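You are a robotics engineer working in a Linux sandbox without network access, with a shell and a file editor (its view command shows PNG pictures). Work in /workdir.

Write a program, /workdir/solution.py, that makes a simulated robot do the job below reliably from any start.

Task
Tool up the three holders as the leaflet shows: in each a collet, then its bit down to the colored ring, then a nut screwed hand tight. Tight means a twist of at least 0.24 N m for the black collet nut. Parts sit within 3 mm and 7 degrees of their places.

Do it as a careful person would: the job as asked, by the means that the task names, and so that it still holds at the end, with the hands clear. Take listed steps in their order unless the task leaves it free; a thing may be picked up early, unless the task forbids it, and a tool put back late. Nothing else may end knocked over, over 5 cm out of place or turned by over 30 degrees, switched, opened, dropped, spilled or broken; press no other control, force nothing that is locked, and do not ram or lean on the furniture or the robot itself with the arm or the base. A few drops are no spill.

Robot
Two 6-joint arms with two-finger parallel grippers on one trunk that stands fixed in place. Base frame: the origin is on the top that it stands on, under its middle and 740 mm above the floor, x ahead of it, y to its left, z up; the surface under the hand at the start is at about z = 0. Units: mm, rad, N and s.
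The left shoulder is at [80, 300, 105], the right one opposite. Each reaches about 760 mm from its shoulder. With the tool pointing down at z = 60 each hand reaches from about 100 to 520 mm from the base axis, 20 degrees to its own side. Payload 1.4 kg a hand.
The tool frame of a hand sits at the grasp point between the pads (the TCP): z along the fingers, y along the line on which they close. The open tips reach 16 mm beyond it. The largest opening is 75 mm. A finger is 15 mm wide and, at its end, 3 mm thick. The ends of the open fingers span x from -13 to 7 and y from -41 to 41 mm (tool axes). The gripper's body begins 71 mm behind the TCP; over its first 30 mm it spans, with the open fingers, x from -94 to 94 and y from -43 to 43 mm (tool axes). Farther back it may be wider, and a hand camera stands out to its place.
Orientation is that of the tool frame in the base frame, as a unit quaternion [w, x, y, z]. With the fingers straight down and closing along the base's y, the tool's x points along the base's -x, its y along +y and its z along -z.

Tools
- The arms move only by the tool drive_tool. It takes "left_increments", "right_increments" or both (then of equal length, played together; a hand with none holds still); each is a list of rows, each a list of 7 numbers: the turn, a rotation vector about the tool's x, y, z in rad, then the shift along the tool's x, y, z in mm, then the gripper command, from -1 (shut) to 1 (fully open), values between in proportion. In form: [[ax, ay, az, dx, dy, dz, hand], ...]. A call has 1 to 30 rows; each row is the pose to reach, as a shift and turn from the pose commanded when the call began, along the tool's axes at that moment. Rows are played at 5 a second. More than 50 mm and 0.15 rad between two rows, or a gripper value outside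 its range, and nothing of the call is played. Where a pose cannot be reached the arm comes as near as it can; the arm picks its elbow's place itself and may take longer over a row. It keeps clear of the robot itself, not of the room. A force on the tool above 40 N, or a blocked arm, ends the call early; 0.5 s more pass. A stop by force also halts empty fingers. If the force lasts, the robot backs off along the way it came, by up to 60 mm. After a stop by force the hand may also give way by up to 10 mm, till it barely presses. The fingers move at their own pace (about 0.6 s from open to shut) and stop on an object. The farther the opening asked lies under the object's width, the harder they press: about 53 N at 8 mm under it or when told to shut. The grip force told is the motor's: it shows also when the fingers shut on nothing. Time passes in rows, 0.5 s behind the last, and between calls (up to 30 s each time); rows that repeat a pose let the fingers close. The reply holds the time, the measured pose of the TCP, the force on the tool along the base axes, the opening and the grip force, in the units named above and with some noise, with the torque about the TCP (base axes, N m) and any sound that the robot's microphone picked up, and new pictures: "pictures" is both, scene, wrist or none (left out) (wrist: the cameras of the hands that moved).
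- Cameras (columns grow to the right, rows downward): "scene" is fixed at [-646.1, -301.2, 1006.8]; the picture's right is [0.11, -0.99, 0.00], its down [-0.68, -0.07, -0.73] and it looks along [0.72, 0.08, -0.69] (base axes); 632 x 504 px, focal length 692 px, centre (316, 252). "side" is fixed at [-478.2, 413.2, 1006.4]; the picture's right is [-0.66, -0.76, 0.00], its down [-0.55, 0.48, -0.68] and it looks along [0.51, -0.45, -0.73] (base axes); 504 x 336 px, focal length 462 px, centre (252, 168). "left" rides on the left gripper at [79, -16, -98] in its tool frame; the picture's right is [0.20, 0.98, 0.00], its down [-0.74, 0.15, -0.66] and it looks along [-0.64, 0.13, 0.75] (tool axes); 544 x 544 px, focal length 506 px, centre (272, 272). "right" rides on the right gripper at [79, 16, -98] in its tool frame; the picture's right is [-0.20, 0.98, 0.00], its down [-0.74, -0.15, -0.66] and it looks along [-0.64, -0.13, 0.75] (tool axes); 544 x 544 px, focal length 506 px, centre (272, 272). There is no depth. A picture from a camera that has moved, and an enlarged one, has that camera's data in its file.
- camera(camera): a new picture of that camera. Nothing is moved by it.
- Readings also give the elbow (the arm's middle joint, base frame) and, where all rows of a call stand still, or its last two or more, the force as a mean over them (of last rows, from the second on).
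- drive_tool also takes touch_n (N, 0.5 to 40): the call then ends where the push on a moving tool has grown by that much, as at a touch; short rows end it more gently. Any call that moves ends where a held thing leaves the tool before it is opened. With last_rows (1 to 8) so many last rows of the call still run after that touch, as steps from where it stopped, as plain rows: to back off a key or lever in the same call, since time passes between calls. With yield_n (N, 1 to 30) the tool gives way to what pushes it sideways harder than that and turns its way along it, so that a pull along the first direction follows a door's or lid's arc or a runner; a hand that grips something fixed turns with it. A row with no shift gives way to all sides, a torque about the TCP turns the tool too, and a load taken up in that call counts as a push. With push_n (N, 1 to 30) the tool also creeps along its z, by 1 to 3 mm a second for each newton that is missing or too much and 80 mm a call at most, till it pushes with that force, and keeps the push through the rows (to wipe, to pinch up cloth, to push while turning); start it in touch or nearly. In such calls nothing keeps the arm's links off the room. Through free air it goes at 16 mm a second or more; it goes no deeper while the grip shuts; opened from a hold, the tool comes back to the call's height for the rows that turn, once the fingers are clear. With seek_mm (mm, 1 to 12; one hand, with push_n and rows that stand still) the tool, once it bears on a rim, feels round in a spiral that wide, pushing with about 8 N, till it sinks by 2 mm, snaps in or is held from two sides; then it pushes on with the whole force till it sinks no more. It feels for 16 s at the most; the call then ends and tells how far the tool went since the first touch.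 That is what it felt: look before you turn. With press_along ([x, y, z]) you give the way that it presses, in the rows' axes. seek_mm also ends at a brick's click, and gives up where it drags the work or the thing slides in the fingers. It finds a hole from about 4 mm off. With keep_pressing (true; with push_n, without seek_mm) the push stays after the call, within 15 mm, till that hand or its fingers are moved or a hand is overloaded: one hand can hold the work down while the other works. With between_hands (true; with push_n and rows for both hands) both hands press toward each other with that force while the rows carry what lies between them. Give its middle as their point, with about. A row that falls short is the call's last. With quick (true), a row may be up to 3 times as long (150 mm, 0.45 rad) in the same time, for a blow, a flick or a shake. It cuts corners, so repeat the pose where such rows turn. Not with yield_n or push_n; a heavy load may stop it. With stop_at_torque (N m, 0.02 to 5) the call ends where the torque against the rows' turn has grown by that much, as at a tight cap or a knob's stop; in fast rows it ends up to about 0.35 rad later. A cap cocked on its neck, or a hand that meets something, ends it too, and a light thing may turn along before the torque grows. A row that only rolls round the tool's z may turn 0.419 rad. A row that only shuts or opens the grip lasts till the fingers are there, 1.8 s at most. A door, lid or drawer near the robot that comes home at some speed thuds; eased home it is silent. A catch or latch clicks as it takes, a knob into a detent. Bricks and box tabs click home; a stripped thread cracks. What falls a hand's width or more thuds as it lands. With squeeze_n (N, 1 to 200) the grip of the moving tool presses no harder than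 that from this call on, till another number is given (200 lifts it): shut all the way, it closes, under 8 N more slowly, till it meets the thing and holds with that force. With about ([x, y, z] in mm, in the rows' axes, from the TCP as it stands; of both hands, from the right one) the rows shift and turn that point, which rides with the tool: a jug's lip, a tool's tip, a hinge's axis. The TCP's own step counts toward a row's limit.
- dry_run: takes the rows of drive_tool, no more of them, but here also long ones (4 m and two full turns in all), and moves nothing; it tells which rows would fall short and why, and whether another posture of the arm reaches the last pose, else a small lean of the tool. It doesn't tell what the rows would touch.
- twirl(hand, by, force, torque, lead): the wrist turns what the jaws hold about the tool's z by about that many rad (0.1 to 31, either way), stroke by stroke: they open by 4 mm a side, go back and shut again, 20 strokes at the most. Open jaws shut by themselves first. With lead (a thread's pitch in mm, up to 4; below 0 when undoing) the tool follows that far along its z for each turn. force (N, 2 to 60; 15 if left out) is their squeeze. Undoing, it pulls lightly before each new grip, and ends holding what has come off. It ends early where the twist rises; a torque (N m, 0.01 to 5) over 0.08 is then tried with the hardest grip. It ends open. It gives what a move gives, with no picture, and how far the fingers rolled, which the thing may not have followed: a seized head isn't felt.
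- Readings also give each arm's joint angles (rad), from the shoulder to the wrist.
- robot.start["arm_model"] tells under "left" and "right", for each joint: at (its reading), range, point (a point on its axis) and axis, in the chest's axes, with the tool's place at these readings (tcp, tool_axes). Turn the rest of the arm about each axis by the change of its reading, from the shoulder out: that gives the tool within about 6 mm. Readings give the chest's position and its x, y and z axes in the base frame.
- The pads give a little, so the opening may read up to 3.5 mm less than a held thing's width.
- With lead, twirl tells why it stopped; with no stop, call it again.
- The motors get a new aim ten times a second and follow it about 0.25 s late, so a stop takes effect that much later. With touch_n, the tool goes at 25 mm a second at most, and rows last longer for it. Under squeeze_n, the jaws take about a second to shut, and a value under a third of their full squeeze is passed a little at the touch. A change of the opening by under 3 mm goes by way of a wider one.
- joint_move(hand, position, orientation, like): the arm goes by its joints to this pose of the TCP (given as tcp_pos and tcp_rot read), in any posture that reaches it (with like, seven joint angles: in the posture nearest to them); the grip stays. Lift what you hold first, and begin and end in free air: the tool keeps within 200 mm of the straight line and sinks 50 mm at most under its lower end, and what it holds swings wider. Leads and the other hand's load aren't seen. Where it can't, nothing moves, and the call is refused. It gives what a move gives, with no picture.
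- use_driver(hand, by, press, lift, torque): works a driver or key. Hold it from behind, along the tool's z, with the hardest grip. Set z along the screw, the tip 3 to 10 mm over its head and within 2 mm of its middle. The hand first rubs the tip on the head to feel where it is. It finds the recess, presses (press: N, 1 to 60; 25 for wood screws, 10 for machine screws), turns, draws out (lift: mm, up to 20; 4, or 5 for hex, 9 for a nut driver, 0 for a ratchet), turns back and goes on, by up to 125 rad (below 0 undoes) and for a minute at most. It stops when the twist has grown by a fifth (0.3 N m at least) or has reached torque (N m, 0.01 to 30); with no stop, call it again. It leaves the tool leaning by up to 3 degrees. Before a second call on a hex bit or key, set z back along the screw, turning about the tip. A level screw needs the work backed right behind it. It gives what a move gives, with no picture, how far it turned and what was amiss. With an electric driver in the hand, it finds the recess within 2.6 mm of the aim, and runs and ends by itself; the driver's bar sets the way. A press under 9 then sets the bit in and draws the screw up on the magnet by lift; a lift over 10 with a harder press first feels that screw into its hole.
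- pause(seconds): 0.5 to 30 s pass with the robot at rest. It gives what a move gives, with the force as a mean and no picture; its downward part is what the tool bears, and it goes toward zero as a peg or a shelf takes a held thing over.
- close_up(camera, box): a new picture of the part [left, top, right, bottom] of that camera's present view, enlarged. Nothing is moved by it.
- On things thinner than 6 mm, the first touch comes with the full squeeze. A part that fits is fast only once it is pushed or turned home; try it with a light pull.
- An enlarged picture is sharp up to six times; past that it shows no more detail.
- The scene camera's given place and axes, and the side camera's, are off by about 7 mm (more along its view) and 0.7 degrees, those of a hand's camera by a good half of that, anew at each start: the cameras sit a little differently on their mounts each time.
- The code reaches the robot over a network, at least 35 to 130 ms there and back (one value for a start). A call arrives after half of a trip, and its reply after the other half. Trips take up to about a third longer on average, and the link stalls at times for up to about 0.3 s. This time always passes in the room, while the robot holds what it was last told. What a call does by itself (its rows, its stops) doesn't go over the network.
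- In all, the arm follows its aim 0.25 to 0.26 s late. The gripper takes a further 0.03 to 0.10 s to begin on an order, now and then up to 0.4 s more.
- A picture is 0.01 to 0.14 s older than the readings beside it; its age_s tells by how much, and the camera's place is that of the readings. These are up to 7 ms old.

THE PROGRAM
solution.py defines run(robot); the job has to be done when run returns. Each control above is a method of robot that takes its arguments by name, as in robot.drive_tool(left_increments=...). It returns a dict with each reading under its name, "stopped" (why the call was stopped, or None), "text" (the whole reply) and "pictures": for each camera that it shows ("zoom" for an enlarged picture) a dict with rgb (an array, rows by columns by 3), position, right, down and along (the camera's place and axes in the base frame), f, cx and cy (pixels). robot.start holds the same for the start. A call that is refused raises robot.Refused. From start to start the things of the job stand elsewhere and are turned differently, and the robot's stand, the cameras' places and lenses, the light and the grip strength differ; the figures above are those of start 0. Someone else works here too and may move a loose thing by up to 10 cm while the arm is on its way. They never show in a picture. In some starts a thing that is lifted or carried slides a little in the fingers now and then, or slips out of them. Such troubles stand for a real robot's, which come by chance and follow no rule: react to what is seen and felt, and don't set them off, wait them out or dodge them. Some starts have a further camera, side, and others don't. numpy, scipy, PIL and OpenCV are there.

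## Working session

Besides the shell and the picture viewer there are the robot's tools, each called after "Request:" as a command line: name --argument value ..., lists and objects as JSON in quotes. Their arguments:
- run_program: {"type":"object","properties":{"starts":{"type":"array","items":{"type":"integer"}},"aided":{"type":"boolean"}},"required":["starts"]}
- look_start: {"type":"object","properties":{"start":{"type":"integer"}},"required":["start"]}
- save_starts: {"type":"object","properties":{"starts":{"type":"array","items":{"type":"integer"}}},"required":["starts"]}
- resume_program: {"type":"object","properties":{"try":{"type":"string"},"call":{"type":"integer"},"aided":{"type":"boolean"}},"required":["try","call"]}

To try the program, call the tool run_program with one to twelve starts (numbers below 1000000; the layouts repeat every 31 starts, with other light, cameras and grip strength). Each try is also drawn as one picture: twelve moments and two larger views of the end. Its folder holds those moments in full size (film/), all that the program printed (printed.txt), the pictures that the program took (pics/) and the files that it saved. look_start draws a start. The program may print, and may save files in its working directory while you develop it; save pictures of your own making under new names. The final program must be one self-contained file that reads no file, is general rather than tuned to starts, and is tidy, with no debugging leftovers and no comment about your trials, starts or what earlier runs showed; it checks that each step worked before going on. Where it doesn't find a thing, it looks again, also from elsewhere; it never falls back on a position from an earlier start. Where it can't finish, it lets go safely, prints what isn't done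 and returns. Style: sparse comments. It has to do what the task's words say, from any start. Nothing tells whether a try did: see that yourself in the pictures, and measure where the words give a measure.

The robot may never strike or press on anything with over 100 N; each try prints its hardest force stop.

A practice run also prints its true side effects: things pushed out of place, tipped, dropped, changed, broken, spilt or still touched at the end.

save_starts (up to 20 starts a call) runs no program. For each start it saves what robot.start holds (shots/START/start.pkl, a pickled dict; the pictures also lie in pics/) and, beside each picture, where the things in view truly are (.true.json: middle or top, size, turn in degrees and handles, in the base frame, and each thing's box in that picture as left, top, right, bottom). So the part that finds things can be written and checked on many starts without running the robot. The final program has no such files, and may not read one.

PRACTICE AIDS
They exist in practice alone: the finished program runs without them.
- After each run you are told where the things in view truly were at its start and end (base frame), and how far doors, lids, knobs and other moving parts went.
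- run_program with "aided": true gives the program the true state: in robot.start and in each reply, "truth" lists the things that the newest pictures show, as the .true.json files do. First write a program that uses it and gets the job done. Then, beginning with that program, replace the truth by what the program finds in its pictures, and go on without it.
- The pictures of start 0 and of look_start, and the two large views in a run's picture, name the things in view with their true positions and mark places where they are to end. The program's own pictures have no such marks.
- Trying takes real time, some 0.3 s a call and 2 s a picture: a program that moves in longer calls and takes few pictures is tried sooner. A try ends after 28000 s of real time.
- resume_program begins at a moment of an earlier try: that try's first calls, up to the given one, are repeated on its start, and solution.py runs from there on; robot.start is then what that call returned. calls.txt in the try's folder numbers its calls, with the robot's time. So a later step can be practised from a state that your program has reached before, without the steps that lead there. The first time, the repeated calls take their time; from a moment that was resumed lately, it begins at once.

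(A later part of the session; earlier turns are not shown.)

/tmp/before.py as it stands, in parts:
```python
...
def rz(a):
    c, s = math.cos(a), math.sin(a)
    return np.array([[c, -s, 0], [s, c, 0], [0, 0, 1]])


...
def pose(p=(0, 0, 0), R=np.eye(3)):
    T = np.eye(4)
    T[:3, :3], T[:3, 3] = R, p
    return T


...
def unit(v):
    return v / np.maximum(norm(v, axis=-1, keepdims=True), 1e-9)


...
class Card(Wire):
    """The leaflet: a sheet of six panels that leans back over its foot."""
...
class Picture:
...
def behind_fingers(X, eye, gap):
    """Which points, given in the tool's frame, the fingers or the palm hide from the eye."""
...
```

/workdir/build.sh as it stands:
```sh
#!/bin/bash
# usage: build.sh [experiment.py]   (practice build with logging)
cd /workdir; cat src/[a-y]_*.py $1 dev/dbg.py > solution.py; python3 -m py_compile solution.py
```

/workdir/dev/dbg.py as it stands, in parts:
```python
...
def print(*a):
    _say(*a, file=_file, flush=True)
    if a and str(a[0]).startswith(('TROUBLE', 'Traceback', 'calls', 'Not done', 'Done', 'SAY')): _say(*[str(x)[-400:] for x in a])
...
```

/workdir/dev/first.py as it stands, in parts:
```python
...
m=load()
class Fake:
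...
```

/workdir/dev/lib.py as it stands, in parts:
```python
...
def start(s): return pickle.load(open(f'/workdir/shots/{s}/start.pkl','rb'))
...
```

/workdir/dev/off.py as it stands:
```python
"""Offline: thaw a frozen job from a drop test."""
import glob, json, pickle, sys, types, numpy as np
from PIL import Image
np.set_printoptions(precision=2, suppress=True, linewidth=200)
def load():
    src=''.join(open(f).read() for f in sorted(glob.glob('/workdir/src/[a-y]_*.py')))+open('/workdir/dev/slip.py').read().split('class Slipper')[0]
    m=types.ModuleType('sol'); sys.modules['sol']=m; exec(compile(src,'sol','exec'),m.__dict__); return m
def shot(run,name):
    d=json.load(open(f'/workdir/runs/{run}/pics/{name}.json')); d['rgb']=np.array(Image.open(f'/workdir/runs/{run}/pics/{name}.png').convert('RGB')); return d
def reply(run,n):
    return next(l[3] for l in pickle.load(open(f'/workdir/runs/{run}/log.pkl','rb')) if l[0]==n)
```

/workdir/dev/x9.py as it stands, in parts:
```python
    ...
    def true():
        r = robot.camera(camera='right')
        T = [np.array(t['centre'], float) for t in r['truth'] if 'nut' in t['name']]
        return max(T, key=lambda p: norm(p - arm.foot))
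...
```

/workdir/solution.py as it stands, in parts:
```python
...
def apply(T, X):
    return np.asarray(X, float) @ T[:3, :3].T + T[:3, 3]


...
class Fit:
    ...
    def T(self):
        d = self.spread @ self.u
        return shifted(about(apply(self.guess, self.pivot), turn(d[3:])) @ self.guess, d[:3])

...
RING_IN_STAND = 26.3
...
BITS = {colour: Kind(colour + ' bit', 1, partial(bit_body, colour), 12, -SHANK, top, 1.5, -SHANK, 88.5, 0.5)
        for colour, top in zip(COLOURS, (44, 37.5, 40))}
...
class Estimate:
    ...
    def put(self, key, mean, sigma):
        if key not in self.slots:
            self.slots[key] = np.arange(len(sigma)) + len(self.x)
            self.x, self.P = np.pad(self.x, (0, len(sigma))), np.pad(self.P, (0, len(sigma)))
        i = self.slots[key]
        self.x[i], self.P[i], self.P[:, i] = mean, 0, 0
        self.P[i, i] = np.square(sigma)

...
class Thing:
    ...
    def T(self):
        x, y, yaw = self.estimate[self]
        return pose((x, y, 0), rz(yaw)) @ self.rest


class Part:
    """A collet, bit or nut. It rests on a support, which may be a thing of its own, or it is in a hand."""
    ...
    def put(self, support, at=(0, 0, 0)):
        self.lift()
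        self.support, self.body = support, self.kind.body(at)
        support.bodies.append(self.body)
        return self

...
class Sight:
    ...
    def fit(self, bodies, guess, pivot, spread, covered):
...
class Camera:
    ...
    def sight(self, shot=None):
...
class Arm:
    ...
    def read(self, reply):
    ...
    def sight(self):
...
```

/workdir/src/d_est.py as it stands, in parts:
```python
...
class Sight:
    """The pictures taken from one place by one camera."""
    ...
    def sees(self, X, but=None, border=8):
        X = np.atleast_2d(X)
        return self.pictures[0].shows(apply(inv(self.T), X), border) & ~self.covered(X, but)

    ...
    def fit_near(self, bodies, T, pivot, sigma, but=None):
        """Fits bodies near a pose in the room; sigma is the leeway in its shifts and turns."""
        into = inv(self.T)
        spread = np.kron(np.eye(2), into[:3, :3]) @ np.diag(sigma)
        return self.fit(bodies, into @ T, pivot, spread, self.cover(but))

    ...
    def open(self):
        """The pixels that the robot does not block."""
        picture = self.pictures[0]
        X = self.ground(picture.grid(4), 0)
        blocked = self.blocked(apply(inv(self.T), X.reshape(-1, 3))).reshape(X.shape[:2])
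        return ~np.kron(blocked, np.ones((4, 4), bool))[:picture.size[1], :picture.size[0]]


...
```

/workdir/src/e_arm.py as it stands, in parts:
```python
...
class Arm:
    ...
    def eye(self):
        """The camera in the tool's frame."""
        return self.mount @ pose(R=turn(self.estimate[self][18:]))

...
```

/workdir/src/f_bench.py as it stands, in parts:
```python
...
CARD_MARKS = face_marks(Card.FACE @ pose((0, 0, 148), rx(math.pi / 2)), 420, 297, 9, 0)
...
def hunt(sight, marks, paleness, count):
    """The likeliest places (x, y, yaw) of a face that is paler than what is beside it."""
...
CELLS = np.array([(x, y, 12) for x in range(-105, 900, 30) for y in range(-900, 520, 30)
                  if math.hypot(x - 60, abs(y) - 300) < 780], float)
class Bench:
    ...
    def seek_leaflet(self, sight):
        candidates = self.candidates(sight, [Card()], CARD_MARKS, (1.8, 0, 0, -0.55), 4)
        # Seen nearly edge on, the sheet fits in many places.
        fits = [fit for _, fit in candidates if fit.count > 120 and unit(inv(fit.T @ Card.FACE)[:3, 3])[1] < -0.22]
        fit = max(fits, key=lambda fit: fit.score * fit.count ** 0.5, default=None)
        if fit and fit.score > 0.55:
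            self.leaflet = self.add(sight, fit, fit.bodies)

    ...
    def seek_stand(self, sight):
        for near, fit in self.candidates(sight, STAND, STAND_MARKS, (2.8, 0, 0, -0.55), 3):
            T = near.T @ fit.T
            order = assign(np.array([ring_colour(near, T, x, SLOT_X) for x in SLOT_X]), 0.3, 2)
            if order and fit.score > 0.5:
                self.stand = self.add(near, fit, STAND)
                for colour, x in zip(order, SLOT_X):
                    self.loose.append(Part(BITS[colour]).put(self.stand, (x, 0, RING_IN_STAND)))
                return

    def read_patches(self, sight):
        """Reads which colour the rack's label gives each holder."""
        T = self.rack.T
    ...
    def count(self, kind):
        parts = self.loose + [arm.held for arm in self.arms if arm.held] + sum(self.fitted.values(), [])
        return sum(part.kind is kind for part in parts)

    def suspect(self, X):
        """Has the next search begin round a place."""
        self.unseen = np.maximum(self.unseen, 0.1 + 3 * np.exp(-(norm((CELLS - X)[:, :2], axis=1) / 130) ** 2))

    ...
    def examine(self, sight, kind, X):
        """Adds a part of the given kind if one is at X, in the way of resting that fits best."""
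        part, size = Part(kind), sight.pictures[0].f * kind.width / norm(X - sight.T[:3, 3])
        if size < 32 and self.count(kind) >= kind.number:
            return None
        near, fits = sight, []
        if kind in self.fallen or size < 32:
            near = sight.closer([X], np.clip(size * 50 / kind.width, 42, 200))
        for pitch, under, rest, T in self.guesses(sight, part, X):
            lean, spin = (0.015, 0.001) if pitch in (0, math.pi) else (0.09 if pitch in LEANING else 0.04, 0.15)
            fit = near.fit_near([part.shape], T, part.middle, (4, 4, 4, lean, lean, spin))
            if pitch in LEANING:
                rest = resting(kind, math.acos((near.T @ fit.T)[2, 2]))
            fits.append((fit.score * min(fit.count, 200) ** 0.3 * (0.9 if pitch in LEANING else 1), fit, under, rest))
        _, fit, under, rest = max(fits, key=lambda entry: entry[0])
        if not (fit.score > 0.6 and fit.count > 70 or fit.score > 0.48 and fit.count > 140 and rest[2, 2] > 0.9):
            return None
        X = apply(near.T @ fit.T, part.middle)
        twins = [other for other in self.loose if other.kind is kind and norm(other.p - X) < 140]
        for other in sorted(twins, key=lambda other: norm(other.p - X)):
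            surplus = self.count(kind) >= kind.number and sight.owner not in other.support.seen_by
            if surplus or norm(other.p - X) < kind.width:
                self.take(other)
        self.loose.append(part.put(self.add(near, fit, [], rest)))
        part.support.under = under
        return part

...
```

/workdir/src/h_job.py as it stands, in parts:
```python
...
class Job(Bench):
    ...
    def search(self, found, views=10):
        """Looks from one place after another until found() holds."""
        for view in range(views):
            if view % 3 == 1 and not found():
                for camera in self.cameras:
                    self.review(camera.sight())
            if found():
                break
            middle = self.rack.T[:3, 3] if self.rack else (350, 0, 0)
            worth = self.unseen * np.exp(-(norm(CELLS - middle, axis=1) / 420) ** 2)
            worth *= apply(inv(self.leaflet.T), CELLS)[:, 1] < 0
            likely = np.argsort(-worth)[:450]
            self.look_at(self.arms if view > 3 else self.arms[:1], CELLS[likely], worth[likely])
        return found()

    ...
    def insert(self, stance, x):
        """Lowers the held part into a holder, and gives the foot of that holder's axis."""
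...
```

```bash
cd /workdir; cat runs/047_start1004/printed.txt | head -30; grep -v "^   fit#" runs/047_start1004/log.txt | head -60; ls runs/047_start1004/pics | head -60
```

```text
SAY stand-in-rack [-270.26   50.13] ['blue', 'green', 'red'] n 2 3 ok [] leaflet 1
calls 36 time 75.5
ADD call 1 scene 4 [496.17  38.42   0.  ] 0.8838514 1286
RING call 2 scene 1 -50 [0. 1. 0.]
RING call 2 scene 1 0 [1. 0. 0.]
RING call 2 scene 1 50 [0. 0. 1.]
ADD call 2 scene 3 [226.17  88.18  -3.14] 0.9289893 157
PATCHES call 2 scene [ 485.06 -190.69  836.93] [0.03 0.   0.   0.   0.   0.   0.   0.   0.  ] None
ADD call 3 scene 0 [59.61 66.61  0.  ] 0.87202805 227
ADD call 4 scene 0 [247.79 139.41   0.  ] 0.8601409 236
ADD call 11 scene 0 [394.46 -81.31   0.  ] 0.9345118 171
> look_at call 14 t 9
ADD call 15 right 1 [574.63 242.98   0.27] 0.8847352 321
> look_at call 15 t 14
CHECK< 16 right
CHECK> {0, -85, 85} True
PATCHES call 16 right [-184.46 -229.68  246.63] [0.26 0.   0.   0.   0.26 0.   0.   0.   0.27] ['blue', 'green', 'red']
> look_at call 17 t 18
ADD call 18 right 0 [557.07 -74.44   0.  ] 0.9505679 162
ADD call 19 right 0 [ 755.78 -110.69   -0.  ] 0.91091305 162
> look_at call 20 t 23
> look_at call 21 t 29
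> look_at call 22 t 33
> look_at call 24 t 37
  > park call 24 t 37
ORDER ['blue', 'green', 'red'] [('green bit', array([279.02,  89.76,  30.5 ])), ('blue bit', array([229.02,  89.72,  30.5 ])), ('red bit', array([179.02,  89.67,  30.5 ])), ('collet', array([62.9 , 68.14, 15.5 ])), ('collet', array([250.85, 140.67,  15.5 ])), ('nut', array([397.42, -79.75,  10.5 ])), ('nut', array([557.25, -74.54,  10.5 ])), ('nut', array([ 757.07, -110.04,   10.5 ]))]
PLAN green bit 0 1.579948427824764 1.3211135414457675 [279.02  89.76  30.5 ] [0. 0. 1.] right [  37. -180.   36.] None
> park call 32 t 58
RING call 36 right 2 -50.0 [0. 0. 0.]
SAY stand-in-rack [-270.26   50.13] ['blue', 'green', 'red'] n 2 3 ok [] leaflet 1
calls 36 time 75.5
000_left.json
000_left.png
000_right.json
000_right.png
000_scene.json
000_scene.png
000_side.json
000_side.png
001_zoom.json
001_zoom.png
002_zoom.json
002_zoom.png
003_zoom.json
003_zoom.png
004_zoom.json
004_zoom.png
005_zoom.json
005_zoom.png
006_zoom.json
006_zoom.png
007_zoom.json
007_zoom.png
008_zoom.json
008_zoom.png
009_zoom.json
009_zoom.png
010_zoom.json
010_zoom.png
011_zoom.json
011_zoom.png
012_zoom.json
012_zoom.png
016_right.json
016_right.png
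018_right.json
018_right.png
019_zoom.json
019_zoom.png
021_right.json
021_right.png
022_zoom.json
022_zoom.png
024_scene.json
024_scene.png
025_right.json
025_right.png
026_right.json
026_right.png
028_right.json
028_right.png
029_scene.json
029_scene.png
035_left.json
035_left.png
036_zoom.json
036_zoom.png
037_zoom.json
037_zoom.png
038_zoom.json
038_zoom.png
```

View /workdir/runs/047_start1004/film.png

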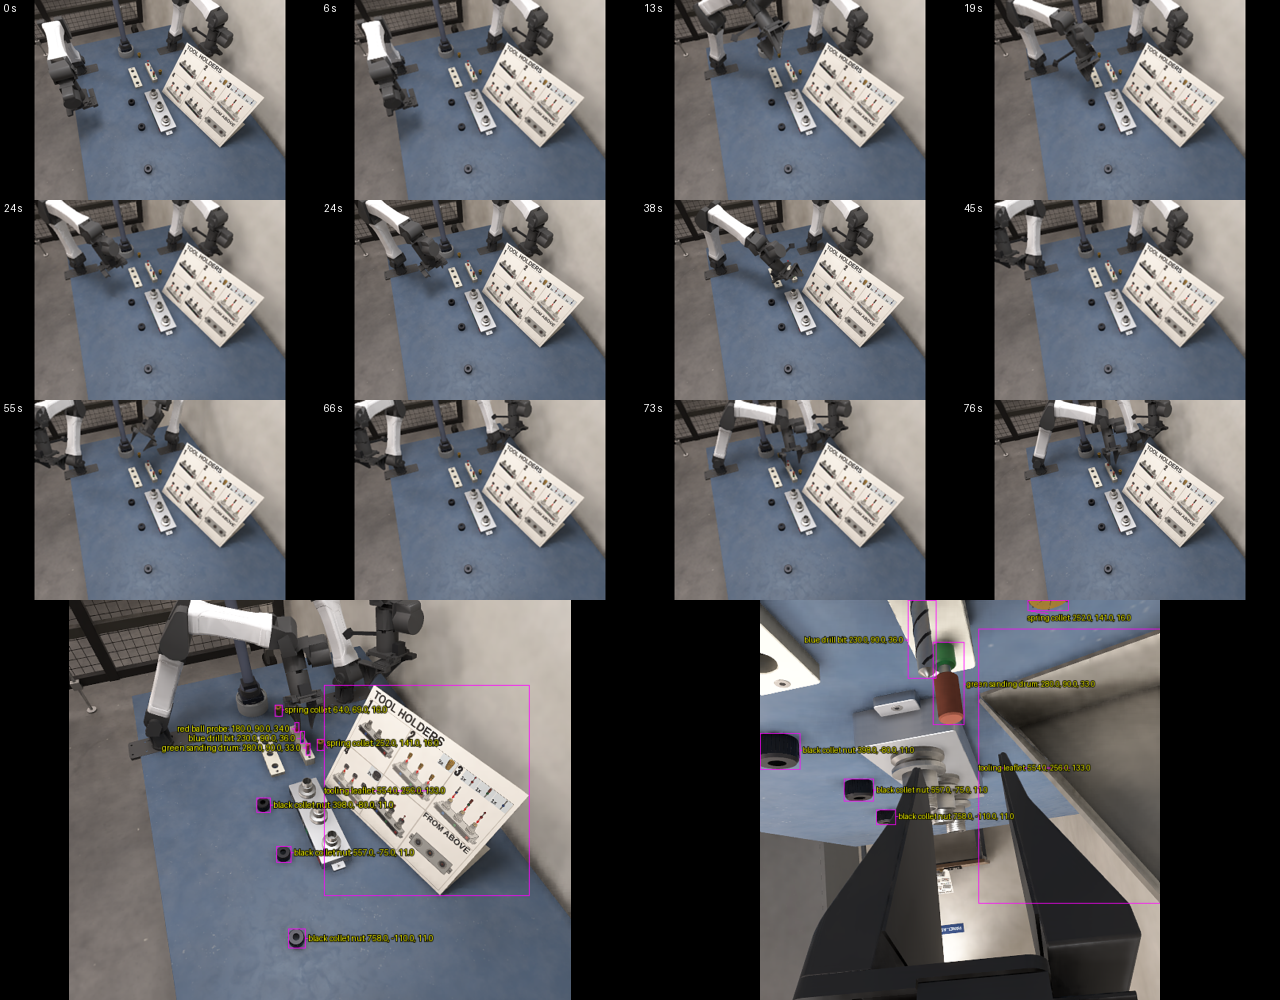

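```bash
cd /workdir; python3 - <<'E'
import json,glob
for f in glob.glob('shots/1004/**/*.true.json',recursive=True):
    d=json.load(open(f))
    L=d if isinstance(d,list) else d.get('things',d)
    print(f,[(t['name'][:8],[round(v) for v in t['centre']]) for t in L if 'spring' in t['name']])
E
ls -d runs/*start12 runs/*start43 runs/*start74 runs/*start1004; grep -h "ORDER" runs/*start43/log.txt runs/*start74/log.txt 2>/dev/null | cut -c1-600
```

```text
runs/016_start12
runs/018_start12
runs/019_start12
runs/020_start12
runs/021_start12
runs/022_start43
runs/037_start74
runs/041_start1004
runs/047_start1004
ORDER None [[0. 0. 0.]
ORDER ['blue', 'green', 'red'] [('red bit', array([178.28,  88.57,  30.5 ])), ('blue bit', array([228.28,  88.45,  30.5 ])), ('green bit', array([278.28,  88.33,  30.5 ])), ('collet', array([62.16, 67.3 , 15.5 ])), ('collet', array([250.6 , 139.17,  15.5 ])), ('nut', array([395.59, -81.4 ,  10.5 ])), ('collet', array([283.24, 245.1 ,  15.5 ])), ('nut', array([ 761.18, -125.77,   10.5 ])), ('nut', array([560.2, -89.9,  10.5]))]
```

```bash
cd /workdir; python3 - <<'E'
import re
def sub(f,a,b):
    s=open(f).read(); assert s.count(a)==1,(f,a,s.count(a)); open(f,'w').write(s.replace(a,b))
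sub('src/f_bench.py',"        if fit and fit.score > 0.55:\n            self.leaflet","        if fit and fit.score > (0.72 if sight.owner in self.arms else 0.55):\n            self.leaflet")
sub('src/f_bench.py',"""        if not (fit.score > 0.6 and fit.count > 70 or fit.score > 0.48 and fit.count > 140 and rest[2, 2] > 0.9):
            return None
""","""        plain = fit.count > 140 and rest[2, 2] > 0.9 and sight.owner in self.arms
        if fit.count <= 70 or fit.score <= (0.48 if plain else 0.6):
            return None
""")
sub('src/f_bench.py',"""                    self.loose.append(Part(BITS[colour]).put(self.stand, (x, 0, RING_IN_STAND)))
                return
""","""                    self.loose.append(Part(BITS[colour]).put(self.stand, (x, 0, RING_IN_STAND)))
                return
            if fit.score > 0.72 and fit.count > 90:
                self.suspect(T[:3, 3])
""")
sub('src/h_job.py',"""            worth *= apply(inv(self.leaflet.T), CELLS)[:, 1] < 0
""","""            along, behind, _ = apply(inv(self.leaflet.T), CELLS).T
            worth *= behind < np.where(abs(along) < 215, 0, 180)
""")
E
./build.sh dev/x11.py; grep -c . solution.py
```

```text
1942
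```

Request:
run_program --starts '[1004,3029,80,1003,98]' --aided true

```text
start 1004: the program ran to its end; ended at 74 s after 38 calls; force stops 0; side effects: none; picture: runs/048_start1004/film.png
truly, at the start (base frame, mm): spring collet middle [64.0, 69.0, 16.0], turned -9.0 degrees; spring collet middle [283.0, 260.0, 16.0], turned 152.0 degrees; spring collet middle [252.0, 141.0, 16.0], turned 175.0 degrees; blue drill bit middle [230.0, 90.0, 36.0], turned 0.0 degrees; green sanding drum middle [280.0, 90.0, 33.0], turned 0.0 degrees; red ball probe middle [180.0, 90.0, 34.0], turned 0.0 degrees; black collet nut middle [398.0, -80.0, 11.0], turned 9.0 degrees; black collet nut middle [557.0, -75.0, 11.0], turned -88.0 degrees; black collet nut middle [758.0, -110.0, 11.0], turned -53.0 degrees; tooling leaflet middle [554.0, 256.0, 133.0], turned 18.0 degrees
truly, at the end (base frame, mm): spring collet middle [64.0, 69.0, 16.0], turned -9.0 degrees; spring collet middle [283.0, 260.0, 16.0], turned 152.0 degrees; spring collet middle [252.0, 141.0, 16.0], turned 175.0 degrees; blue drill bit middle [230.0, 90.0, 36.0], turned 0.0 degrees; green sanding drum middle [280.0, 90.0, 33.0], turned 0.0 degrees; red ball probe middle [180.0, 90.0, 34.0], turned 0.0 degrees; black collet nut middle [398.0, -80.0, 11.0], turned 9.0 degrees; black collet nut middle [557.0, -75.0, 11.0], turned -88.0 degrees; black collet nut middle [758.0, -110.0, 11.0], turned -53.0 degrees; tooling leaflet middle [554.0, 256.0, 133.0], turned 18.0 degrees
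SAY stand-in-rack [-270.54   50.16] ['blue', 'green', 'red'] n 2 3 ok [] leaflet 1
calls 38 time 73.7

start 3029: the program ran to its end; ended at 55 s after 47 calls; force stops 0; side effects: none; picture: runs/048_start3029/film.png
truly, at the start (base frame, mm): spring collet middle [284.0, -36.0, 16.0], turned 28.0 degrees; spring collet middle [290.0, 61.0, 16.0], turned -64.0 degrees; spring collet middle [82.0, 124.0, 16.0], turned 87.0 degrees; blue drill bit middle [191.0, 7.0, 36.0], turned -45.0 degrees; green sanding drum middle [226.0, -28.0, 33.0], turned -45.0 degrees; red ball probe middle [156.0, 42.0, 34.0], turned -45.0 degrees; black collet nut middle [373.0, -112.0, 11.0], turned 18.0 degrees; black collet nut middle [442.0, -441.0, 11.0], turned -89.0 degrees; black collet nut middle [559.0, -450.0, 11.0], turned -36.0 degrees; tooling leaflet middle [569.0, -57.0, 133.0], turned -38.0 degrees
truly, at the end (base frame, mm): spring collet middle [284.0, -36.0, 16.0], turned 28.0 degrees; spring collet middle [290.0, 61.0, 16.0], turned -64.0 degrees; spring collet middle [82.0, 124.0, 16.0], turned 87.0 degrees; blue drill bit middle [191.0, 7.0, 36.0], turned -45.0 degrees; green sanding drum middle [226.0, -28.0, 33.0], turned -45.0 degrees; red ball probe middle [156.0, 42.0, 34.0], turned -45.0 degrees; black collet nut middle [373.0, -112.0, 11.0], turned 18.0 degrees; black collet nut middle [442.0, -441.0, 11.0], turned -89.0 degrees; black collet nut middle [559.0, -450.0, 11.0], turned -36.0 degrees; tooling leaflet middle [569.0, -57.0, 133.0], turned -38.0 degrees
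SAY stand-in-rack None None n 3 3 BAD ['nut[422, -88, 10]'] leaflet None
Not done: the leaflet does not stand clear of the work
calls 47 time 52.8

start 80: the program ran to its end; ended at 47 s after 32 calls; force stops 0; side effects: none; picture: runs/048_start80/film.png
truly, at the start (base frame, mm): spring collet middle [414.0, 21.0, 16.0], turned 133.0 degrees; spring collet middle [278.0, -211.0, 16.0], turned -29.0 degrees; spring collet middle [452.0, -25.0, 16.0], turned 135.0 degrees; blue drill bit middle [262.0, 78.0, 36.0], turned -45.0 degrees; green sanding drum middle [297.0, 42.0, 33.0], turned -45.0 degrees; red ball probe middle [226.0, 113.0, 34.0], turned -45.0 degrees; black collet nut middle [723.0, -485.0, 11.0], turned 23.0 degrees; black collet nut middle [327.0, -185.0, 11.0], turned 171.0 degrees; black collet nut middle [490.0, -371.0, 11.0], turned -162.0 degrees; tooling leaflet middle [587.0, 95.0, 133.0], turned -51.0 degrees
truly, at the end (base frame, mm): spring collet middle [414.0, 21.0, 16.0], turned 133.0 degrees; spring collet middle [278.0, -211.0, 16.0], turned -29.0 degrees; spring collet middle [452.0, -25.0, 16.0], turned 135.0 degrees; blue drill bit middle [262.0, 78.0, 36.0], turned -45.0 degrees; green sanding drum middle [297.0, 42.0, 33.0], turned -45.0 degrees; red ball probe middle [226.0, 113.0, 34.0], turned -45.0 degrees; black collet nut middle [723.0, -485.0, 11.0], turned 23.0 degrees; black collet nut middle [327.0, -185.0, 11.0], turned 171.0 degrees; black collet nut middle [490.0, -371.0, 11.0], turned -162.0 degrees; tooling leaflet middle [587.0, 95.0, 133.0], turned -51.0 degrees
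SAY stand-in-rack [-270.57   45.99] ['blue', 'green', 'red'] n 4 3 ok [] leaflet 7
calls 32 time 46.5

start 1003: the program ran to its end; ended at 39 s after 31 calls; force stops 0; side effects: none; picture: runs/048_start1003/film.png
truly, at the start (base frame, mm): spring collet middle [179.0, 134.0, 16.0], turned 173.0 degrees; spring collet middle [229.0, -92.0, 16.0], turned 83.0 degrees; spring collet middle [298.0, 39.0, 16.0], turned 174.0 degrees; blue drill bit middle [226.0, 42.0, 36.0], turned -45.0 degrees; green sanding drum middle [262.0, 7.0, 33.0], turned -45.0 degrees; red ball probe middle [191.0, 78.0, 34.0], turned -45.0 degrees; black collet nut middle [337.0, -339.0, 11.0], turned 24.0 degrees; black collet nut middle [624.0, -365.0, 11.0], turned 52.0 degrees; black collet nut middle [567.0, -225.0, 11.0], turned 99.0 degrees; tooling leaflet middle [634.0, -44.0, 133.0], turned -37.0 degrees
truly, at the end (base frame, mm): spring collet middle [179.0, 134.0, 16.0], turned 173.0 degrees; spring collet middle [229.0, -92.0, 16.0], turned 83.0 degrees; spring collet middle [298.0, 39.0, 16.0], turned 174.0 degrees; blue drill bit middle [226.0, 42.0, 36.0], turned -45.0 degrees; green sanding drum middle [262.0, 7.0, 33.0], turned -45.0 degrees; red ball probe middle [191.0, 78.0, 34.0], turned -45.0 degrees; black collet nut middle [337.0, -339.0, 11.0], turned 24.0 degrees; black collet nut middle [624.0, -365.0, 11.0], turned 52.0 degrees; black collet nut middle [567.0, -225.0, 11.0], turned 99.0 degrees; tooling leaflet middle [634.0, -44.0, 133.0], turned -37.0 degrees
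SAY stand-in-rack [-268.95   49.43] ['blue', 'green', 'red'] n 3 3 ok [] leaflet 5
calls 31 time 38.6

start 98: the program ran to its end; ended at 48 s after 52 calls; force stops 0; side effects: none; picture: runs/048_start98/film.png
truly, at the start (base frame, mm): spring collet middle [91.0, -141.0, 16.0], turned -134.0 degrees; spring collet middle [178.0, -256.0, 16.0], turned -179.0 degrees; spring collet middle [268.0, 38.0, 16.0], turned 57.0 degrees; blue drill bit middle [155.0, 42.0, 36.0], turned -43.0 degrees; green sanding drum middle [190.0, 8.0, 33.0], turned -38.0 degrees; red ball probe middle [120.0, 78.0, 34.0], turned -46.0 degrees; black collet nut middle [455.0, -316.0, 11.0], turned 140.0 degrees; black collet nut middle [607.0, -252.0, 11.0], turned 176.0 degrees; black collet nut middle [575.0, -512.0, 11.0], turned 101.0 degrees; tooling leaflet middle [270.0, -11.0, 180.0], turned -141.0 degrees
truly, at the end (base frame, mm): spring collet middle [91.0, -141.0, 16.0], turned -134.0 degrees; spring collet middle [178.0, -256.0, 16.0], turned -179.0 degrees; spring collet middle [268.0, 38.0, 16.0], turned 57.0 degrees; blue drill bit middle [155.0, 42.0, 36.0], turned -43.0 degrees; green sanding drum middle [190.0, 8.0, 33.0], turned -38.0 degrees; red ball probe middle [120.0, 78.0, 34.0], turned -46.0 degrees; black collet nut middle [455.0, -316.0, 11.0], turned 140.0 degrees; black collet nut middle [607.0, -252.0, 11.0], turned 176.0 degrees; black collet nut middle [575.0, -512.0, 11.0], turned 101.0 degrees; tooling leaflet middle [270.0, -11.0, 180.0], turned -141.0 degrees
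SAY stand-in-rack None None n 3 3 BAD ['collet[316, -78, 16]'] leaflet None
Not done: the leaflet does not stand clear of the work
calls 52 time 45.2
```

```bash
cd /workdir; grep "nb=1\|ADD\|look_at" runs/048_start3029/log.txt | awk '/look_at|ADD/ || ($9>150)' | cut -c1-150 | head -70; ls runs/048_start3029/pics/*right.png; cat dev/tile.py
```

```text
   fit#5 call 6 nb=1 score 0.94 n 227 moved [-0.54  3.54  0.37] [-0.42  0.24 -0.22] |u| 1.1
ADD call 6 scene 0 [ 82.18 113.87  -0.  ] 0.938326 227
   fit#6 call 7 nb=1 score 0.94 n 230 moved [-1.69  1.49  1.36] [ 0.   -0.34  0.31] |u| 0.9
ADD call 7 scene 0 [290.13  54.11   0.  ] 0.9434783 230
   fit#7 call 8 nb=1 score 0.92 n 234 moved [ 0.06  2.16 -0.82] [-0.19 -0.11  0.1 ] |u| 0.6
ADD call 8 scene 0 [284.75 -41.74   0.  ] 0.9230769 234
   fit#8 call 9 nb=1 score 0.33 n 45 moved [-12.16  -3.65   3.52] [ 0.08 -0.07  0.06] |u| 3.3
   fit#9 call 10 nb=1 score 0.30 n 166 moved [0.74 0.47 0.06] [ 0.01 -0.14  0.12] |u| 0.3
   fit#10 call 11 nb=1 score 0.47 n 76 moved [11.23 -7.63 -5.8 ] [ 0.1  -0.05  0.04] |u| 3.7
   fit#11 call 12 nb=1 score 0.33 n 145 moved [ 0.93 -5.31 -0.62] [-0.05 -0.17  0.15] |u| 1.4
   fit#12 call 13 nb=1 score 0.95 n 173 moved [ 2.76 -9.16  6.22] [-0.3  -0.06  0.05] |u| 2.9
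ADD call 13 scene 0 [ 373.22 -117.22   -0.  ] 0.9537572 173
   fit#13 call 14 nb=1 score 0.22 n 177 moved [-7.9   2.61 -1.02] [ 0.24  0.06 -0.05] |u| 2.1
   fit#14 call 15 nb=1 score 0.94 n 178 moved [ -3.49 -10.12   7.42] [-0.26  0.01 -0.01] |u| 3.3
ADD call 15 scene 0 [ 443.76 -445.      0.  ] 0.94382024 178
> look_at call 18 t 12
   fit#27 call 19 nb=1 score 0.33 n 394 moved [ 5.5   5.83 12.15] [-2.17  0.9   4.04] |u| 3.5
   fit#28 call 19 nb=1 score 0.55 n 347 moved [ 5.27  2.54 -8.23] [-1.94  0.17  0.06] |u| 2.2
   fit#29 call 19 nb=1 score 0.56 n 327 moved [-6.59 -9.9   2.53] [-1.68 -1.23 -2.21] |u| 3.3
   fit#30 call 19 nb=1 score 0.30 n 395 moved [25.47 -9.91 20.71] [-2.67  0.26  1.27] |u| 5.2
   fit#36 call 22 nb=1 score 0.54 n 178 moved [6.81 9.33 2.59] [0.03 0.22 0.13] |u| 3.0
ADD call 22 right 0 [422.29 -88.09  -0.  ] 0.54454947 178
> look_at call 22 t 16
   fit#37 call 23 nb=1 score 0.54 n 379 moved [-0.75 -0.19 -5.11] [-0.33  0.19  0.74] |u| 1.0
   fit#38 call 23 nb=1 score 0.48 n 375 moved [8.66 2.05 1.71] [ 5.48 -2.54 -1.98] |u| 4.7
   fit#39 call 23 nb=1 score 0.45 n 364 moved [ 1.99  4.07 -2.86] [-2.09  0.26 -1.91] |u| 2.6
   fit#40 call 23 nb=1 score 0.57 n 314 moved [ 9.78 10.12 -0.45] [ 0.82 -2.61 -1.5 ] |u| 3.5
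> look_at call 27 t 21
   fit#46 call 28 nb=1 score 0.53 n 345 moved [ 2.99  3.71 -0.27] [-2.25  0.7   0.14] |u| 1.8
   fit#47 call 28 nb=1 score 0.58 n 317 moved [ -8.76 -12.94  -0.54] [ 1.53 -1.26  0.41] |u| 2.9
   fit#48 call 28 nb=1 score 0.27 n 392 moved [16.47 -3.96 12.48] [-2.55  0.5   5.27] |u| 4.5
   fit#49 call 28 nb=1 score 0.58 n 321 moved [-3.07  3.29 -6.26] [0.52 1.67 1.89] |u| 2.5
> look_at call 31 t 26
   fit#55 call 33 nb=1 score 0.19 n 342 moved [-7.67 -7.82  5.25] [-0.87  1.16  0.21] |u| 2.0
   fit#56 call 33 nb=1 score 0.33 n 341 moved [-12.06   0.36   1.46] [ 1.29 -1.3  -1.25] |u| 2.6
   fit#57 call 33 nb=1 score 0.32 n 350 moved [-12.22  -3.45  -6.3 ] [ 2.41 -2.21 -0.82] |u| 3.2
   fit#58 call 33 nb=1 score 0.27 n 299 moved [-6.55 -8.09 -3.69] [0.8  1.62 0.23] |u| 2.2
> look_at call 37 t 37
   fit#64 call 39 nb=1 score 0.49 n 333 moved [ 9.71 -9.03  1.94] [ 3.68  3.01 -3.46] |u| 3.4
   fit#65 call 39 nb=1 score 0.89 n 321 moved [ 16.47 -14.4   -1.22] [-2.21 -1.86 -0.7 ] |u| 3.9
   fit#66 call 39 nb=1 score 0.25 n 63 moved [-22.44  -6.89  -1.77] [-2.38  0.98  3.08] |u| 4.4
   fit#67 call 39 nb=1 score 0.42 n 348 moved [  2.36 -20.95  -0.31] [ 2.27  2.84 -4.21] |u| 4.2
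> look_at call 43 t 47
   fit#73 call 44 nb=1 score 0.46 n 390 moved [5.39 9.29 7.53] [ 2.27 -0.84 -0.01] |u| 2.6
   fit#74 call 44 nb=1 score 0.61 n 343 moved [ 12.7  -11.47   0.25] [-3.93 -2.81  0.85] |u| 3.7
   fit#75 call 44 nb=1 score 0.43 n 379 moved [-21.14  -7.14  -5.37] [ 1.3  -0.73  0.36] |u| 3.7
   fit#76 call 44 nb=1 score 0.49 n 356 moved [6.79 3.48 8.91] [ 3.99  2.31 -0.87] |u| 3.1
runs/048_start3029/pics/000_right.png
runs/048_start3029/pics/021_right.png
runs/048_start3029/pics/026_right.png
runs/048_start3029/pics/032_right.png
runs/048_start3029/pics/039_right.png
runs/048_start3029/pics/046_right.png
runs/048_start3029/pics/051_right.png
import sys,glob
from PIL import Image,ImageDraw
def tile(fs,out,n=3,size=None):
    ims=[Image.open(f).convert('RGB') for f in fs]
    if size: ims=[im.resize((int(im.width*size/max(im.size)),int(im.height*size/max(im.size))),Image.LANCZOS) for im in ims]
    w=max(i.width for i in ims);h=max(i.height for i in ims)
    W=Image.new('RGB',(w*min(n,len(ims)),h*((len(ims)+n-1)//n)))
    for i,(im,f) in enumerate(zip(ims,fs)):
        ImageDraw.Draw(im).text((4,4),f.split('/')[-1][:-4],fill=(255,255,0));W.paste(im,(w*(i%n),h*(i//n)))
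    W.save(out)
if __name__=='__main__':
    a=sys.argv;tile(a[4:],a[1],int(a[2]),int(a[3]) or None)
```

```bash
cd /workdir; r=runs/048_start3029; python3 dev/tile.py v/t.png 3 420 $r/fit028* $r/fit029* $r/fit040* $r/fit047* $r/fit065* $r/fit074*
```

```text
(no output)
```

View /workdir/v/t.png

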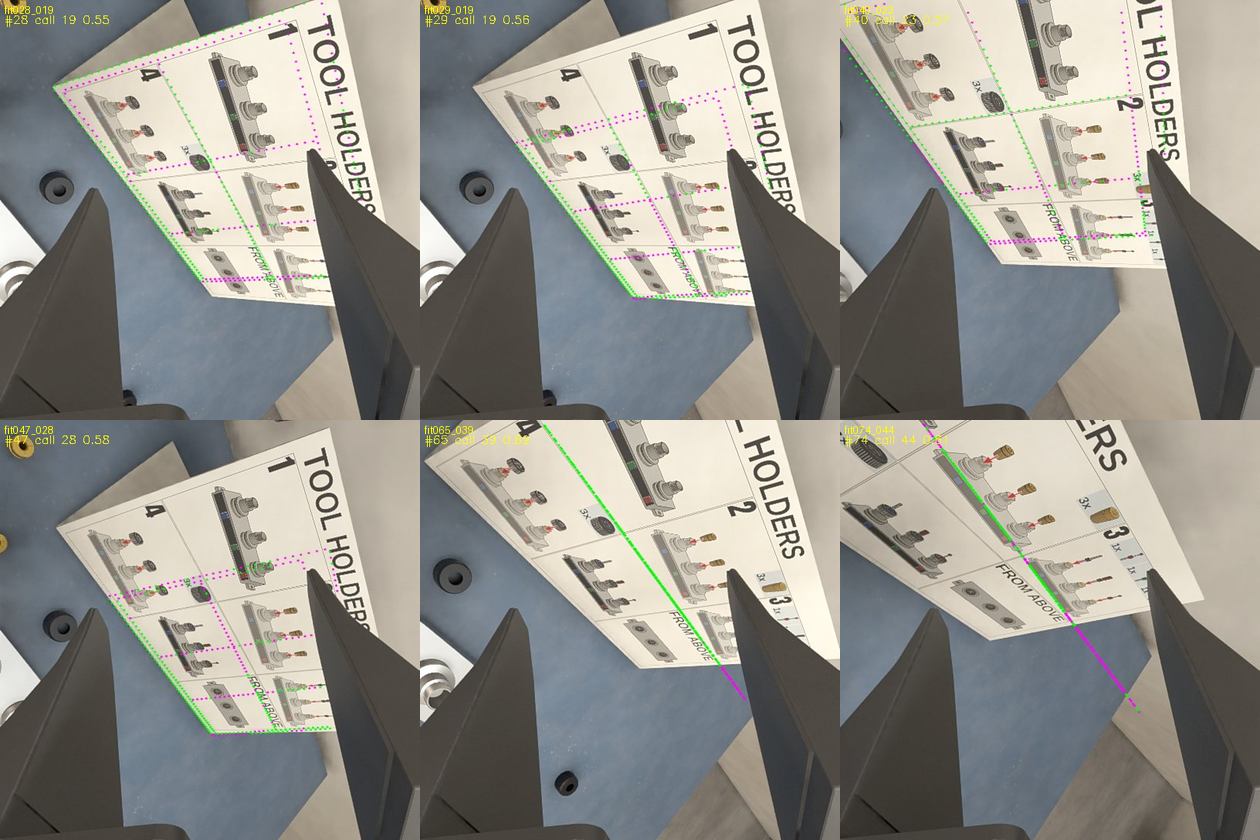

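```bash
cd /workdir; cat dev/leaf.py; cat dev/first.py | head -60; cat runs/048_start3029/pics/021_right.json
```

```text
import sys; sys.path.insert(0,'/workdir/dev')
from first import *
for s in sys.argv[1:]:
    S=pickle.load(open(f'/workdir/shots/{s}/start.pkl','rb')); lf=truth(s).get('tooling leaflet')
    if not lf: continue
    J=m.Job(Fake(S)); m.RNG=np.random.default_rng(0)
    for c in J.cameras:
        sight=c.sight(S['pictures'][c.name])
        fits=[f for _,f in J.candidates(sight,[m.Card()],m.CARD_MARKS,(1.8,0,0,-0.55),4) if f.count>120]
        f=max(fits,key=lambda f:f.score*f.count**.5,default=None)
        if not f: line=f'{s} {c.name} 0 0 0 0 0 0'
        else:
            T=sight.T@f.T; d=m.apply(m.inv(T),lf[0]['centre']); F=T@m.Card.FACE
            facing=m.unit(sight.T[:3,3]-m.apply(F,(0,0,148)))@-F[:3,1]
            line=f"{s} {c.name} {f.score:.2f} {f.count} {facing:.2f} {d[0]:.0f} {d[1]:.0f} {np.degrees(m.wrap(np.arctan2(T[1,0],T[0,0])-np.radians(lf[0]['yaw']))):.0f}"
        sys.stdout.write(line+'\n'); sys.stdout.flush()
"""Offline: the first look (start pictures only) on saved starts."""
import sys, glob, json, pickle, time, numpy as np, cv2
sys.path.insert(0,'/workdir/dev')
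from off import load
cv2.setNumThreads(1)
m=load()
class Fake:
    class Refused(Exception): pass
    def __init__(s,start): s.start=start
    def camera(s,camera): return {'pictures':{camera:s.start['pictures'][camera]}}
    def close_up(s,camera,box):
        p=dict(s.start['pictures'][camera]); l,t,r,b=box; h,w=p['rgb'].shape[:2]; k=min(w/(r-l),2.)
        im=cv2.resize(p['rgb'][t:b,l:r],None,fx=k,fy=k,interpolation=cv2.INTER_CUBIC)
        p.update(rgb=im,f=p['f']*k,cx=(p['cx']-l)*k,cy=(p['cy']-t)*k); return {'pictures':{'zoom':p}}
def truth(s):
    out={}
    for f in glob.glob(f'/workdir/shots/{s}/pics/*.true.json'):
        for t in json.load(open(f))['things']:
            if not any(u['centre']==t['centre'] for u in out.setdefault(t['name'],[])): out[t['name']].append(t)
    return out
def first(s,parts=False):
    S=pickle.load(open(f'/workdir/shots/{s}/start.pkl','rb')); m.RNG=np.random.default_rng(0)
    J=m.Job(Fake(S))
    if not parts: J.seek_parts=lambda sight:None
    for c in J.cameras: J.seek(c.sight(S['pictures'][c.name]))
    for a in J.arms: J.review(a.sight())
    return J,S
if __name__=='__main__':
    for s in sys.argv[1:]:
        J,S=first(s); T=truth(s); out=[s,'L%d'%(int(s)%31),len(J.cameras)]
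        lf=T.get('tooling leaflet')
        if not J.leaflet: out.append('NOLEAF')
        elif lf:
            d=m.apply(m.inv(J.leaflet.T),lf[0]['centre'])[:2]; a=np.degrees(m.wrap(J.estimate[J.leaflet][2]-np.radians(lf[0]['yaw'])))
            out.append(f'leaf {d.round()} {a:.0f}'+(' BADLEAF' if abs(d[0])>25 or abs(d[1])>35 or abs(a)>4 else ''))
        bits={c:T[k][0] for c in m.COLOURS for k in T if k.startswith(c)}
        if 'blue' in bits and 'green' in bits:
            b,g=(np.array(bits[c]['centre'])*(1,1,0) for c in('blue','green')); u=m.unit(g-b); rack=b+270*u-50*np.cross(m.UP,u)
            if J.rack:
                e=m.norm(J.rack.T[:3,3]-rack); out.append(f'rack {e:.0f}'+(' BADRACK' if e>30 else ''))
        if not J.rack: out.append('norack')
        if not J.stand: out.append('nostand')
        for p in J.loose:
            c=p.kind.name.split()[0]
            if c in bits and m.norm((p.p-bits[c]['centre'])[:2])>25: out.append('BADBIT')
        out.append(J.order if J.order!=list(m.COLOURS) else 'order ok'); out.append(len(J.holders))
        print(*out,flush=True)
{"position": [201.0, 0.3, 469.8], "right": [0.6697, 0.3089, 0.6754], "down": [0.1218, -0.9428, 0.3103], "along": [0.7326, -0.1255, -0.6689], "f": 505.9, "cx": 272.0, "cy": 272.0, "age_s": 0.042}
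```

```bash
cd /workdir; cat > dev/leaf2.py <<'E'
import sys,re; sys.path.insert(0,'/workdir/dev')
from first import *
from PIL import Image
S=pickle.load(open('/workdir/shots/3029/start.pkl','rb'))
VAR={'old':[(7,7,6,.02,.02,.04)],'wide':[(16,16,18,.04,.04,.05)],'wide2':[(16,16,18,.04,.04,.05),(7,7,7,.02,.02,.02)],'ww':[(14,14,14,.035,.035,.04)]*2}
for f in sys.argv[1:]:
    shot=json.load(open(f[:-4]+'.json')); shot['rgb']=np.array(Image.open(f).convert('RGB'))
    J=m.Job(Fake(S)); arm=J.arms[0]; T0=m.Picture(shot).pose; eye=arm.eye
    sight=m.Sight(arm,shot,lambda:T0,lambda Y:m.behind_fingers(m.apply(eye,Y),eye[:3,3],75))
    m.RNG=np.random.default_rng(0)
    places=m.hunt(sight,m.CARD_MARKS,(1.8,0,0,-0.55),4); line=f[5:]
    for name,sig in VAR.items():
        fits=[]; t=time.time()
        for x,y,yaw in places:
            T=m.pose((x,y,0),m.rz(yaw))
            if sight.sees(m.apply(T,m.CARD_MARKS)[:50]).mean()<.25: continue
            for s in sig:
                fit=sight.fit_near([m.Card()],T,m.CARD_MARKS[:50].mean(0),s); T=sight.T@fit.T
                if fit.count>120 and m.unit(m.inv(fit.T@m.Card.FACE)[:3,3])[1]<-.22: fits.append(fit)
        F=max(fits,key=lambda f:f.score*f.count**.5,default=None)
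        if F:
            T=sight.T@F.T; line+=f' | {name} {F.score:.2f} {F.count} {T[:3,3].round().astype(int)} {np.degrees(np.arccos(T[2,2])):.0f}'
        else: line+=f' | {name} -'
    print(line,flush=True)
E
nproc; ls runs/04[78]_start{3029,98}/pics/*_right.png runs/047_start{1003,1004,2008,3035,3066,80,86}/pics/0[12]*_right.png | grep -v /000_ | xargs -P 4 -n 4 python3 dev/leaf2.py | sort
```

```text
2
047_start1003/pics/026_right.png | old 0.84 338 [626 -64 -15] 2 | wide 0.85 338 [626 -65 -16] 2 | wide2 0.85 338 [626 -65 -16] 2 | ww 0.85 338 [626 -64 -15] 2
047_start1004/pics/016_right.png | old 0.97 315 [562 254  -2] 2 | wide 0.97 315 [562 254  -1] 2 | wide2 0.97 315 [562 254  -1] 2 | ww 0.97 315 [562 254  -1] 2
047_start1004/pics/018_right.png | old 0.36 336 [512 211  -8] 2 | wide 0.38 332 [511 217  -6] 4 | wide2 0.40 360 [512 255   5] 5 | ww 0.35 337 [512 213  -7] 2
047_start1004/pics/021_right.png | old - | wide - | wide2 - | ww -
047_start1004/pics/025_right.png | old - | wide - | wide2 - | ww -
047_start1004/pics/026_right.png | old - | wide - | wide2 - | ww -
047_start1004/pics/028_right.png | old 0.81 125 [572 244 -11] 2 | wide 0.83 130 [576 245 -17] 4 | wide2 0.83 130 [577 245 -17] 4 | ww 0.87 127 [573 244 -13] 3
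047_start2008/pics/027_right.png | old 0.91 284 [648  38   8] 1 | wide 0.93 285 [648  38   8] 1 | wide2 0.93 285 [648  37   7] 1 | ww 0.93 285 [649  38   8] 1
047_start3029/pics/021_right.png | old 0.54 345 [612 -18  12] 1 | wide 0.92 335 [604 -23  56] 7 | wide2 0.90 334 [604 -23  56] 7 | ww 0.91 335 [607 -24  54] 7
047_start3029/pics/028_right.png | old - | wide - | wide2 - | ww -
047_start3029/pics/035_right.png | old 0.26 237 [592  64   2] 0 | wide - | wide2 - | ww -
047_start3029/pics/039_right.png | old - | wide - | wide2 - | ww -
047_start3035/pics/022_right.png | old 0.59 282 [562 -92 -12] 5 | wide 0.91 273 [526 -94 -27] 6 | wide2 0.55 293 [581 -96 -47] 3 | ww 0.90 273 [526 -94 -27] 6
047_start3035/pics/025_right.png | old 0.53 134 [ 595 -184  -13] 2 | wide 0.68 128 [ 603 -170  -26] 4 | wide2 0.72 127 [ 599 -164  -24] 4 | ww 0.76 123 [ 599 -162  -27] 4
047_start3035/pics/028_right.png | old 0.58 135 [ 599 -214   -3] 0 | wide - | wide2 0.68 148 [ 621 -190  -74] 8 | ww 0.80 122 [ 604 -168  -61] 7
047_start3035/pics/029_right.png | old - | wide - | wide2 - | ww -
047_start3066/pics/015_right.png | old 0.26 392 [561  68  -3] 2 | wide 0.33 411 [649 242 -22] 8 | wide2 0.52 371 [555 120 -55] 13 | ww 0.29 407 [592  73   1] 9
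047_start3066/pics/017_right.png | old 0.62 214 [ 552 -132  -20] 1 | wide 0.65 236 [ 562 -118  -29] 2 | wide2 0.67 220 [ 557 -124  -26] 2 | ww 0.70 237 [ 560 -119  -30] 4
047_start3066/pics/018_right.png | old - | wide - | wide2 - | ww -
047_start3066/pics/023_right.png | old - | wide - | wide2 - | ww -
047_start80/pics/017_right.png | old 0.51 281 [692 142 -32] 1 | wide 0.44 271 [683 147 -31] 3 | wide2 0.49 270 [686 153 -26] 1 | ww 0.54 281 [691 141 -32] 2
047_start80/pics/022_right.png | old - | wide - | wide2 - | ww -
047_start80/pics/024_right.png | old - | wide - | wide2 - | ww -
047_start80/pics/026_right.png | old 0.72 143 [592  94  13] 2 | wide 0.72 143 [592  94  14] 2 | wide2 0.72 143 [591  93  13] 2 | ww 0.73 143 [592  94  14] 2
047_start86/pics/020_right.png | old 0.88 306 [646  34   8] 1 | wide 0.87 304 [645  35   8] 1 | wide2 0.97 304 [642  34   9] 1 | ww 0.87 304 [645  35   8] 1
047_start86/pics/022_right.png | old 0.87 192 [650  36   0] 2 | wide 0.88 210 [705  34 -24] 4 | wide2 0.86 210 [703  34 -23] 4 | ww 0.88 212 [710  35 -27] 5
047_start86/pics/025_right.png | old - | wide - | wide2 - | ww -
048_start3029/pics/021_right.png | old 0.58 318 [696 -74   6] 4 | wide 0.66 307 [726 -89  -8] 7 | wide2 0.66 307 [729 -92 -11] 7 | ww 0.67 307 [721 -87  -3] 8
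048_start3029/pics/026_right.png | old 0.47 384 [ 718 -105    6] 7 | wide 0.56 376 [664 -76  29] 2 | wide2 0.84 280 [613 -45  51] 7 | ww 0.88 277 [608 -43  55] 8
048_start3029/pics/032_right.png | old 0.59 317 [707 -74   3] 2 | wide 0.91 336 [605 -27  62] 7 | wide2 0.93 335 [604 -27  62] 8 | ww 0.92 335 [604 -27  62] 8
048_start3029/pics/039_right.png | old 0.34 411 [539 239   2] 2 | wide 0.36 405 [535 217  32] 5 | wide2 0.38 404 [531 202  39] 6 | ww 0.41 405 [541 262 -25] 8
048_start3029/pics/046_right.png | old 0.54 339 [622 -36   2] 0 | wide 0.87 313 [604 -34  50] 7 | wide2 0.86 315 [601 -33  53] 7 | ww 0.89 315 [603 -34  51] 7
048_start3029/pics/051_right.png | old 0.47 355 [ 759 -105   -3] 2 | wide 0.56 380 [ 843 -144  -68] 1 | wide2 0.54 381 [ 842 -144  -69] 1 | ww 0.50 385 [ 823 -141  -65] 3
048_start98/pics/015_right.png | old 0.23 327 [542  28 -15] 1 | wide 0.35 299 [569  57 -85] 5 | wide2 0.30 331 [565  43 -48] 5 | ww 0.28 330 [566  39 -50] 5
048_start98/pics/023_right.png | old 0.17 366 [623  94  -2] 2 | wide 0.18 348 [592  60 -35] 2 | wide2 - | ww 0.17 341 [608  85 -12] 1
048_start98/pics/031_right.png | old 0.35 296 [426 -59  -6] 4 | wide 0.41 375 [449  23 -19] 5 | wide2 0.41 350 [418  -1 -10] 4 | ww 0.39 379 [474  39 -27] 0
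048_start98/pics/042_right.png | old - | wide - | wide2 - | ww -
048_start98/pics/047_right.png | old 0.18 368 [738 288  -4] 1 | wide 0.19 372 [734 292  -2] 1 | wide2 0.24 307 [764 237  -8] 4 | ww 0.24 309 [765 239  -9] 4
048_start98/pics/054_right.png | old 0.19 311 [761 243  -3] 0 | wide 0.19 311 [757 240   0] 1 | wide2 0.19 310 [758 241   0] 1 | ww 0.20 310 [759 237   3] 1
```

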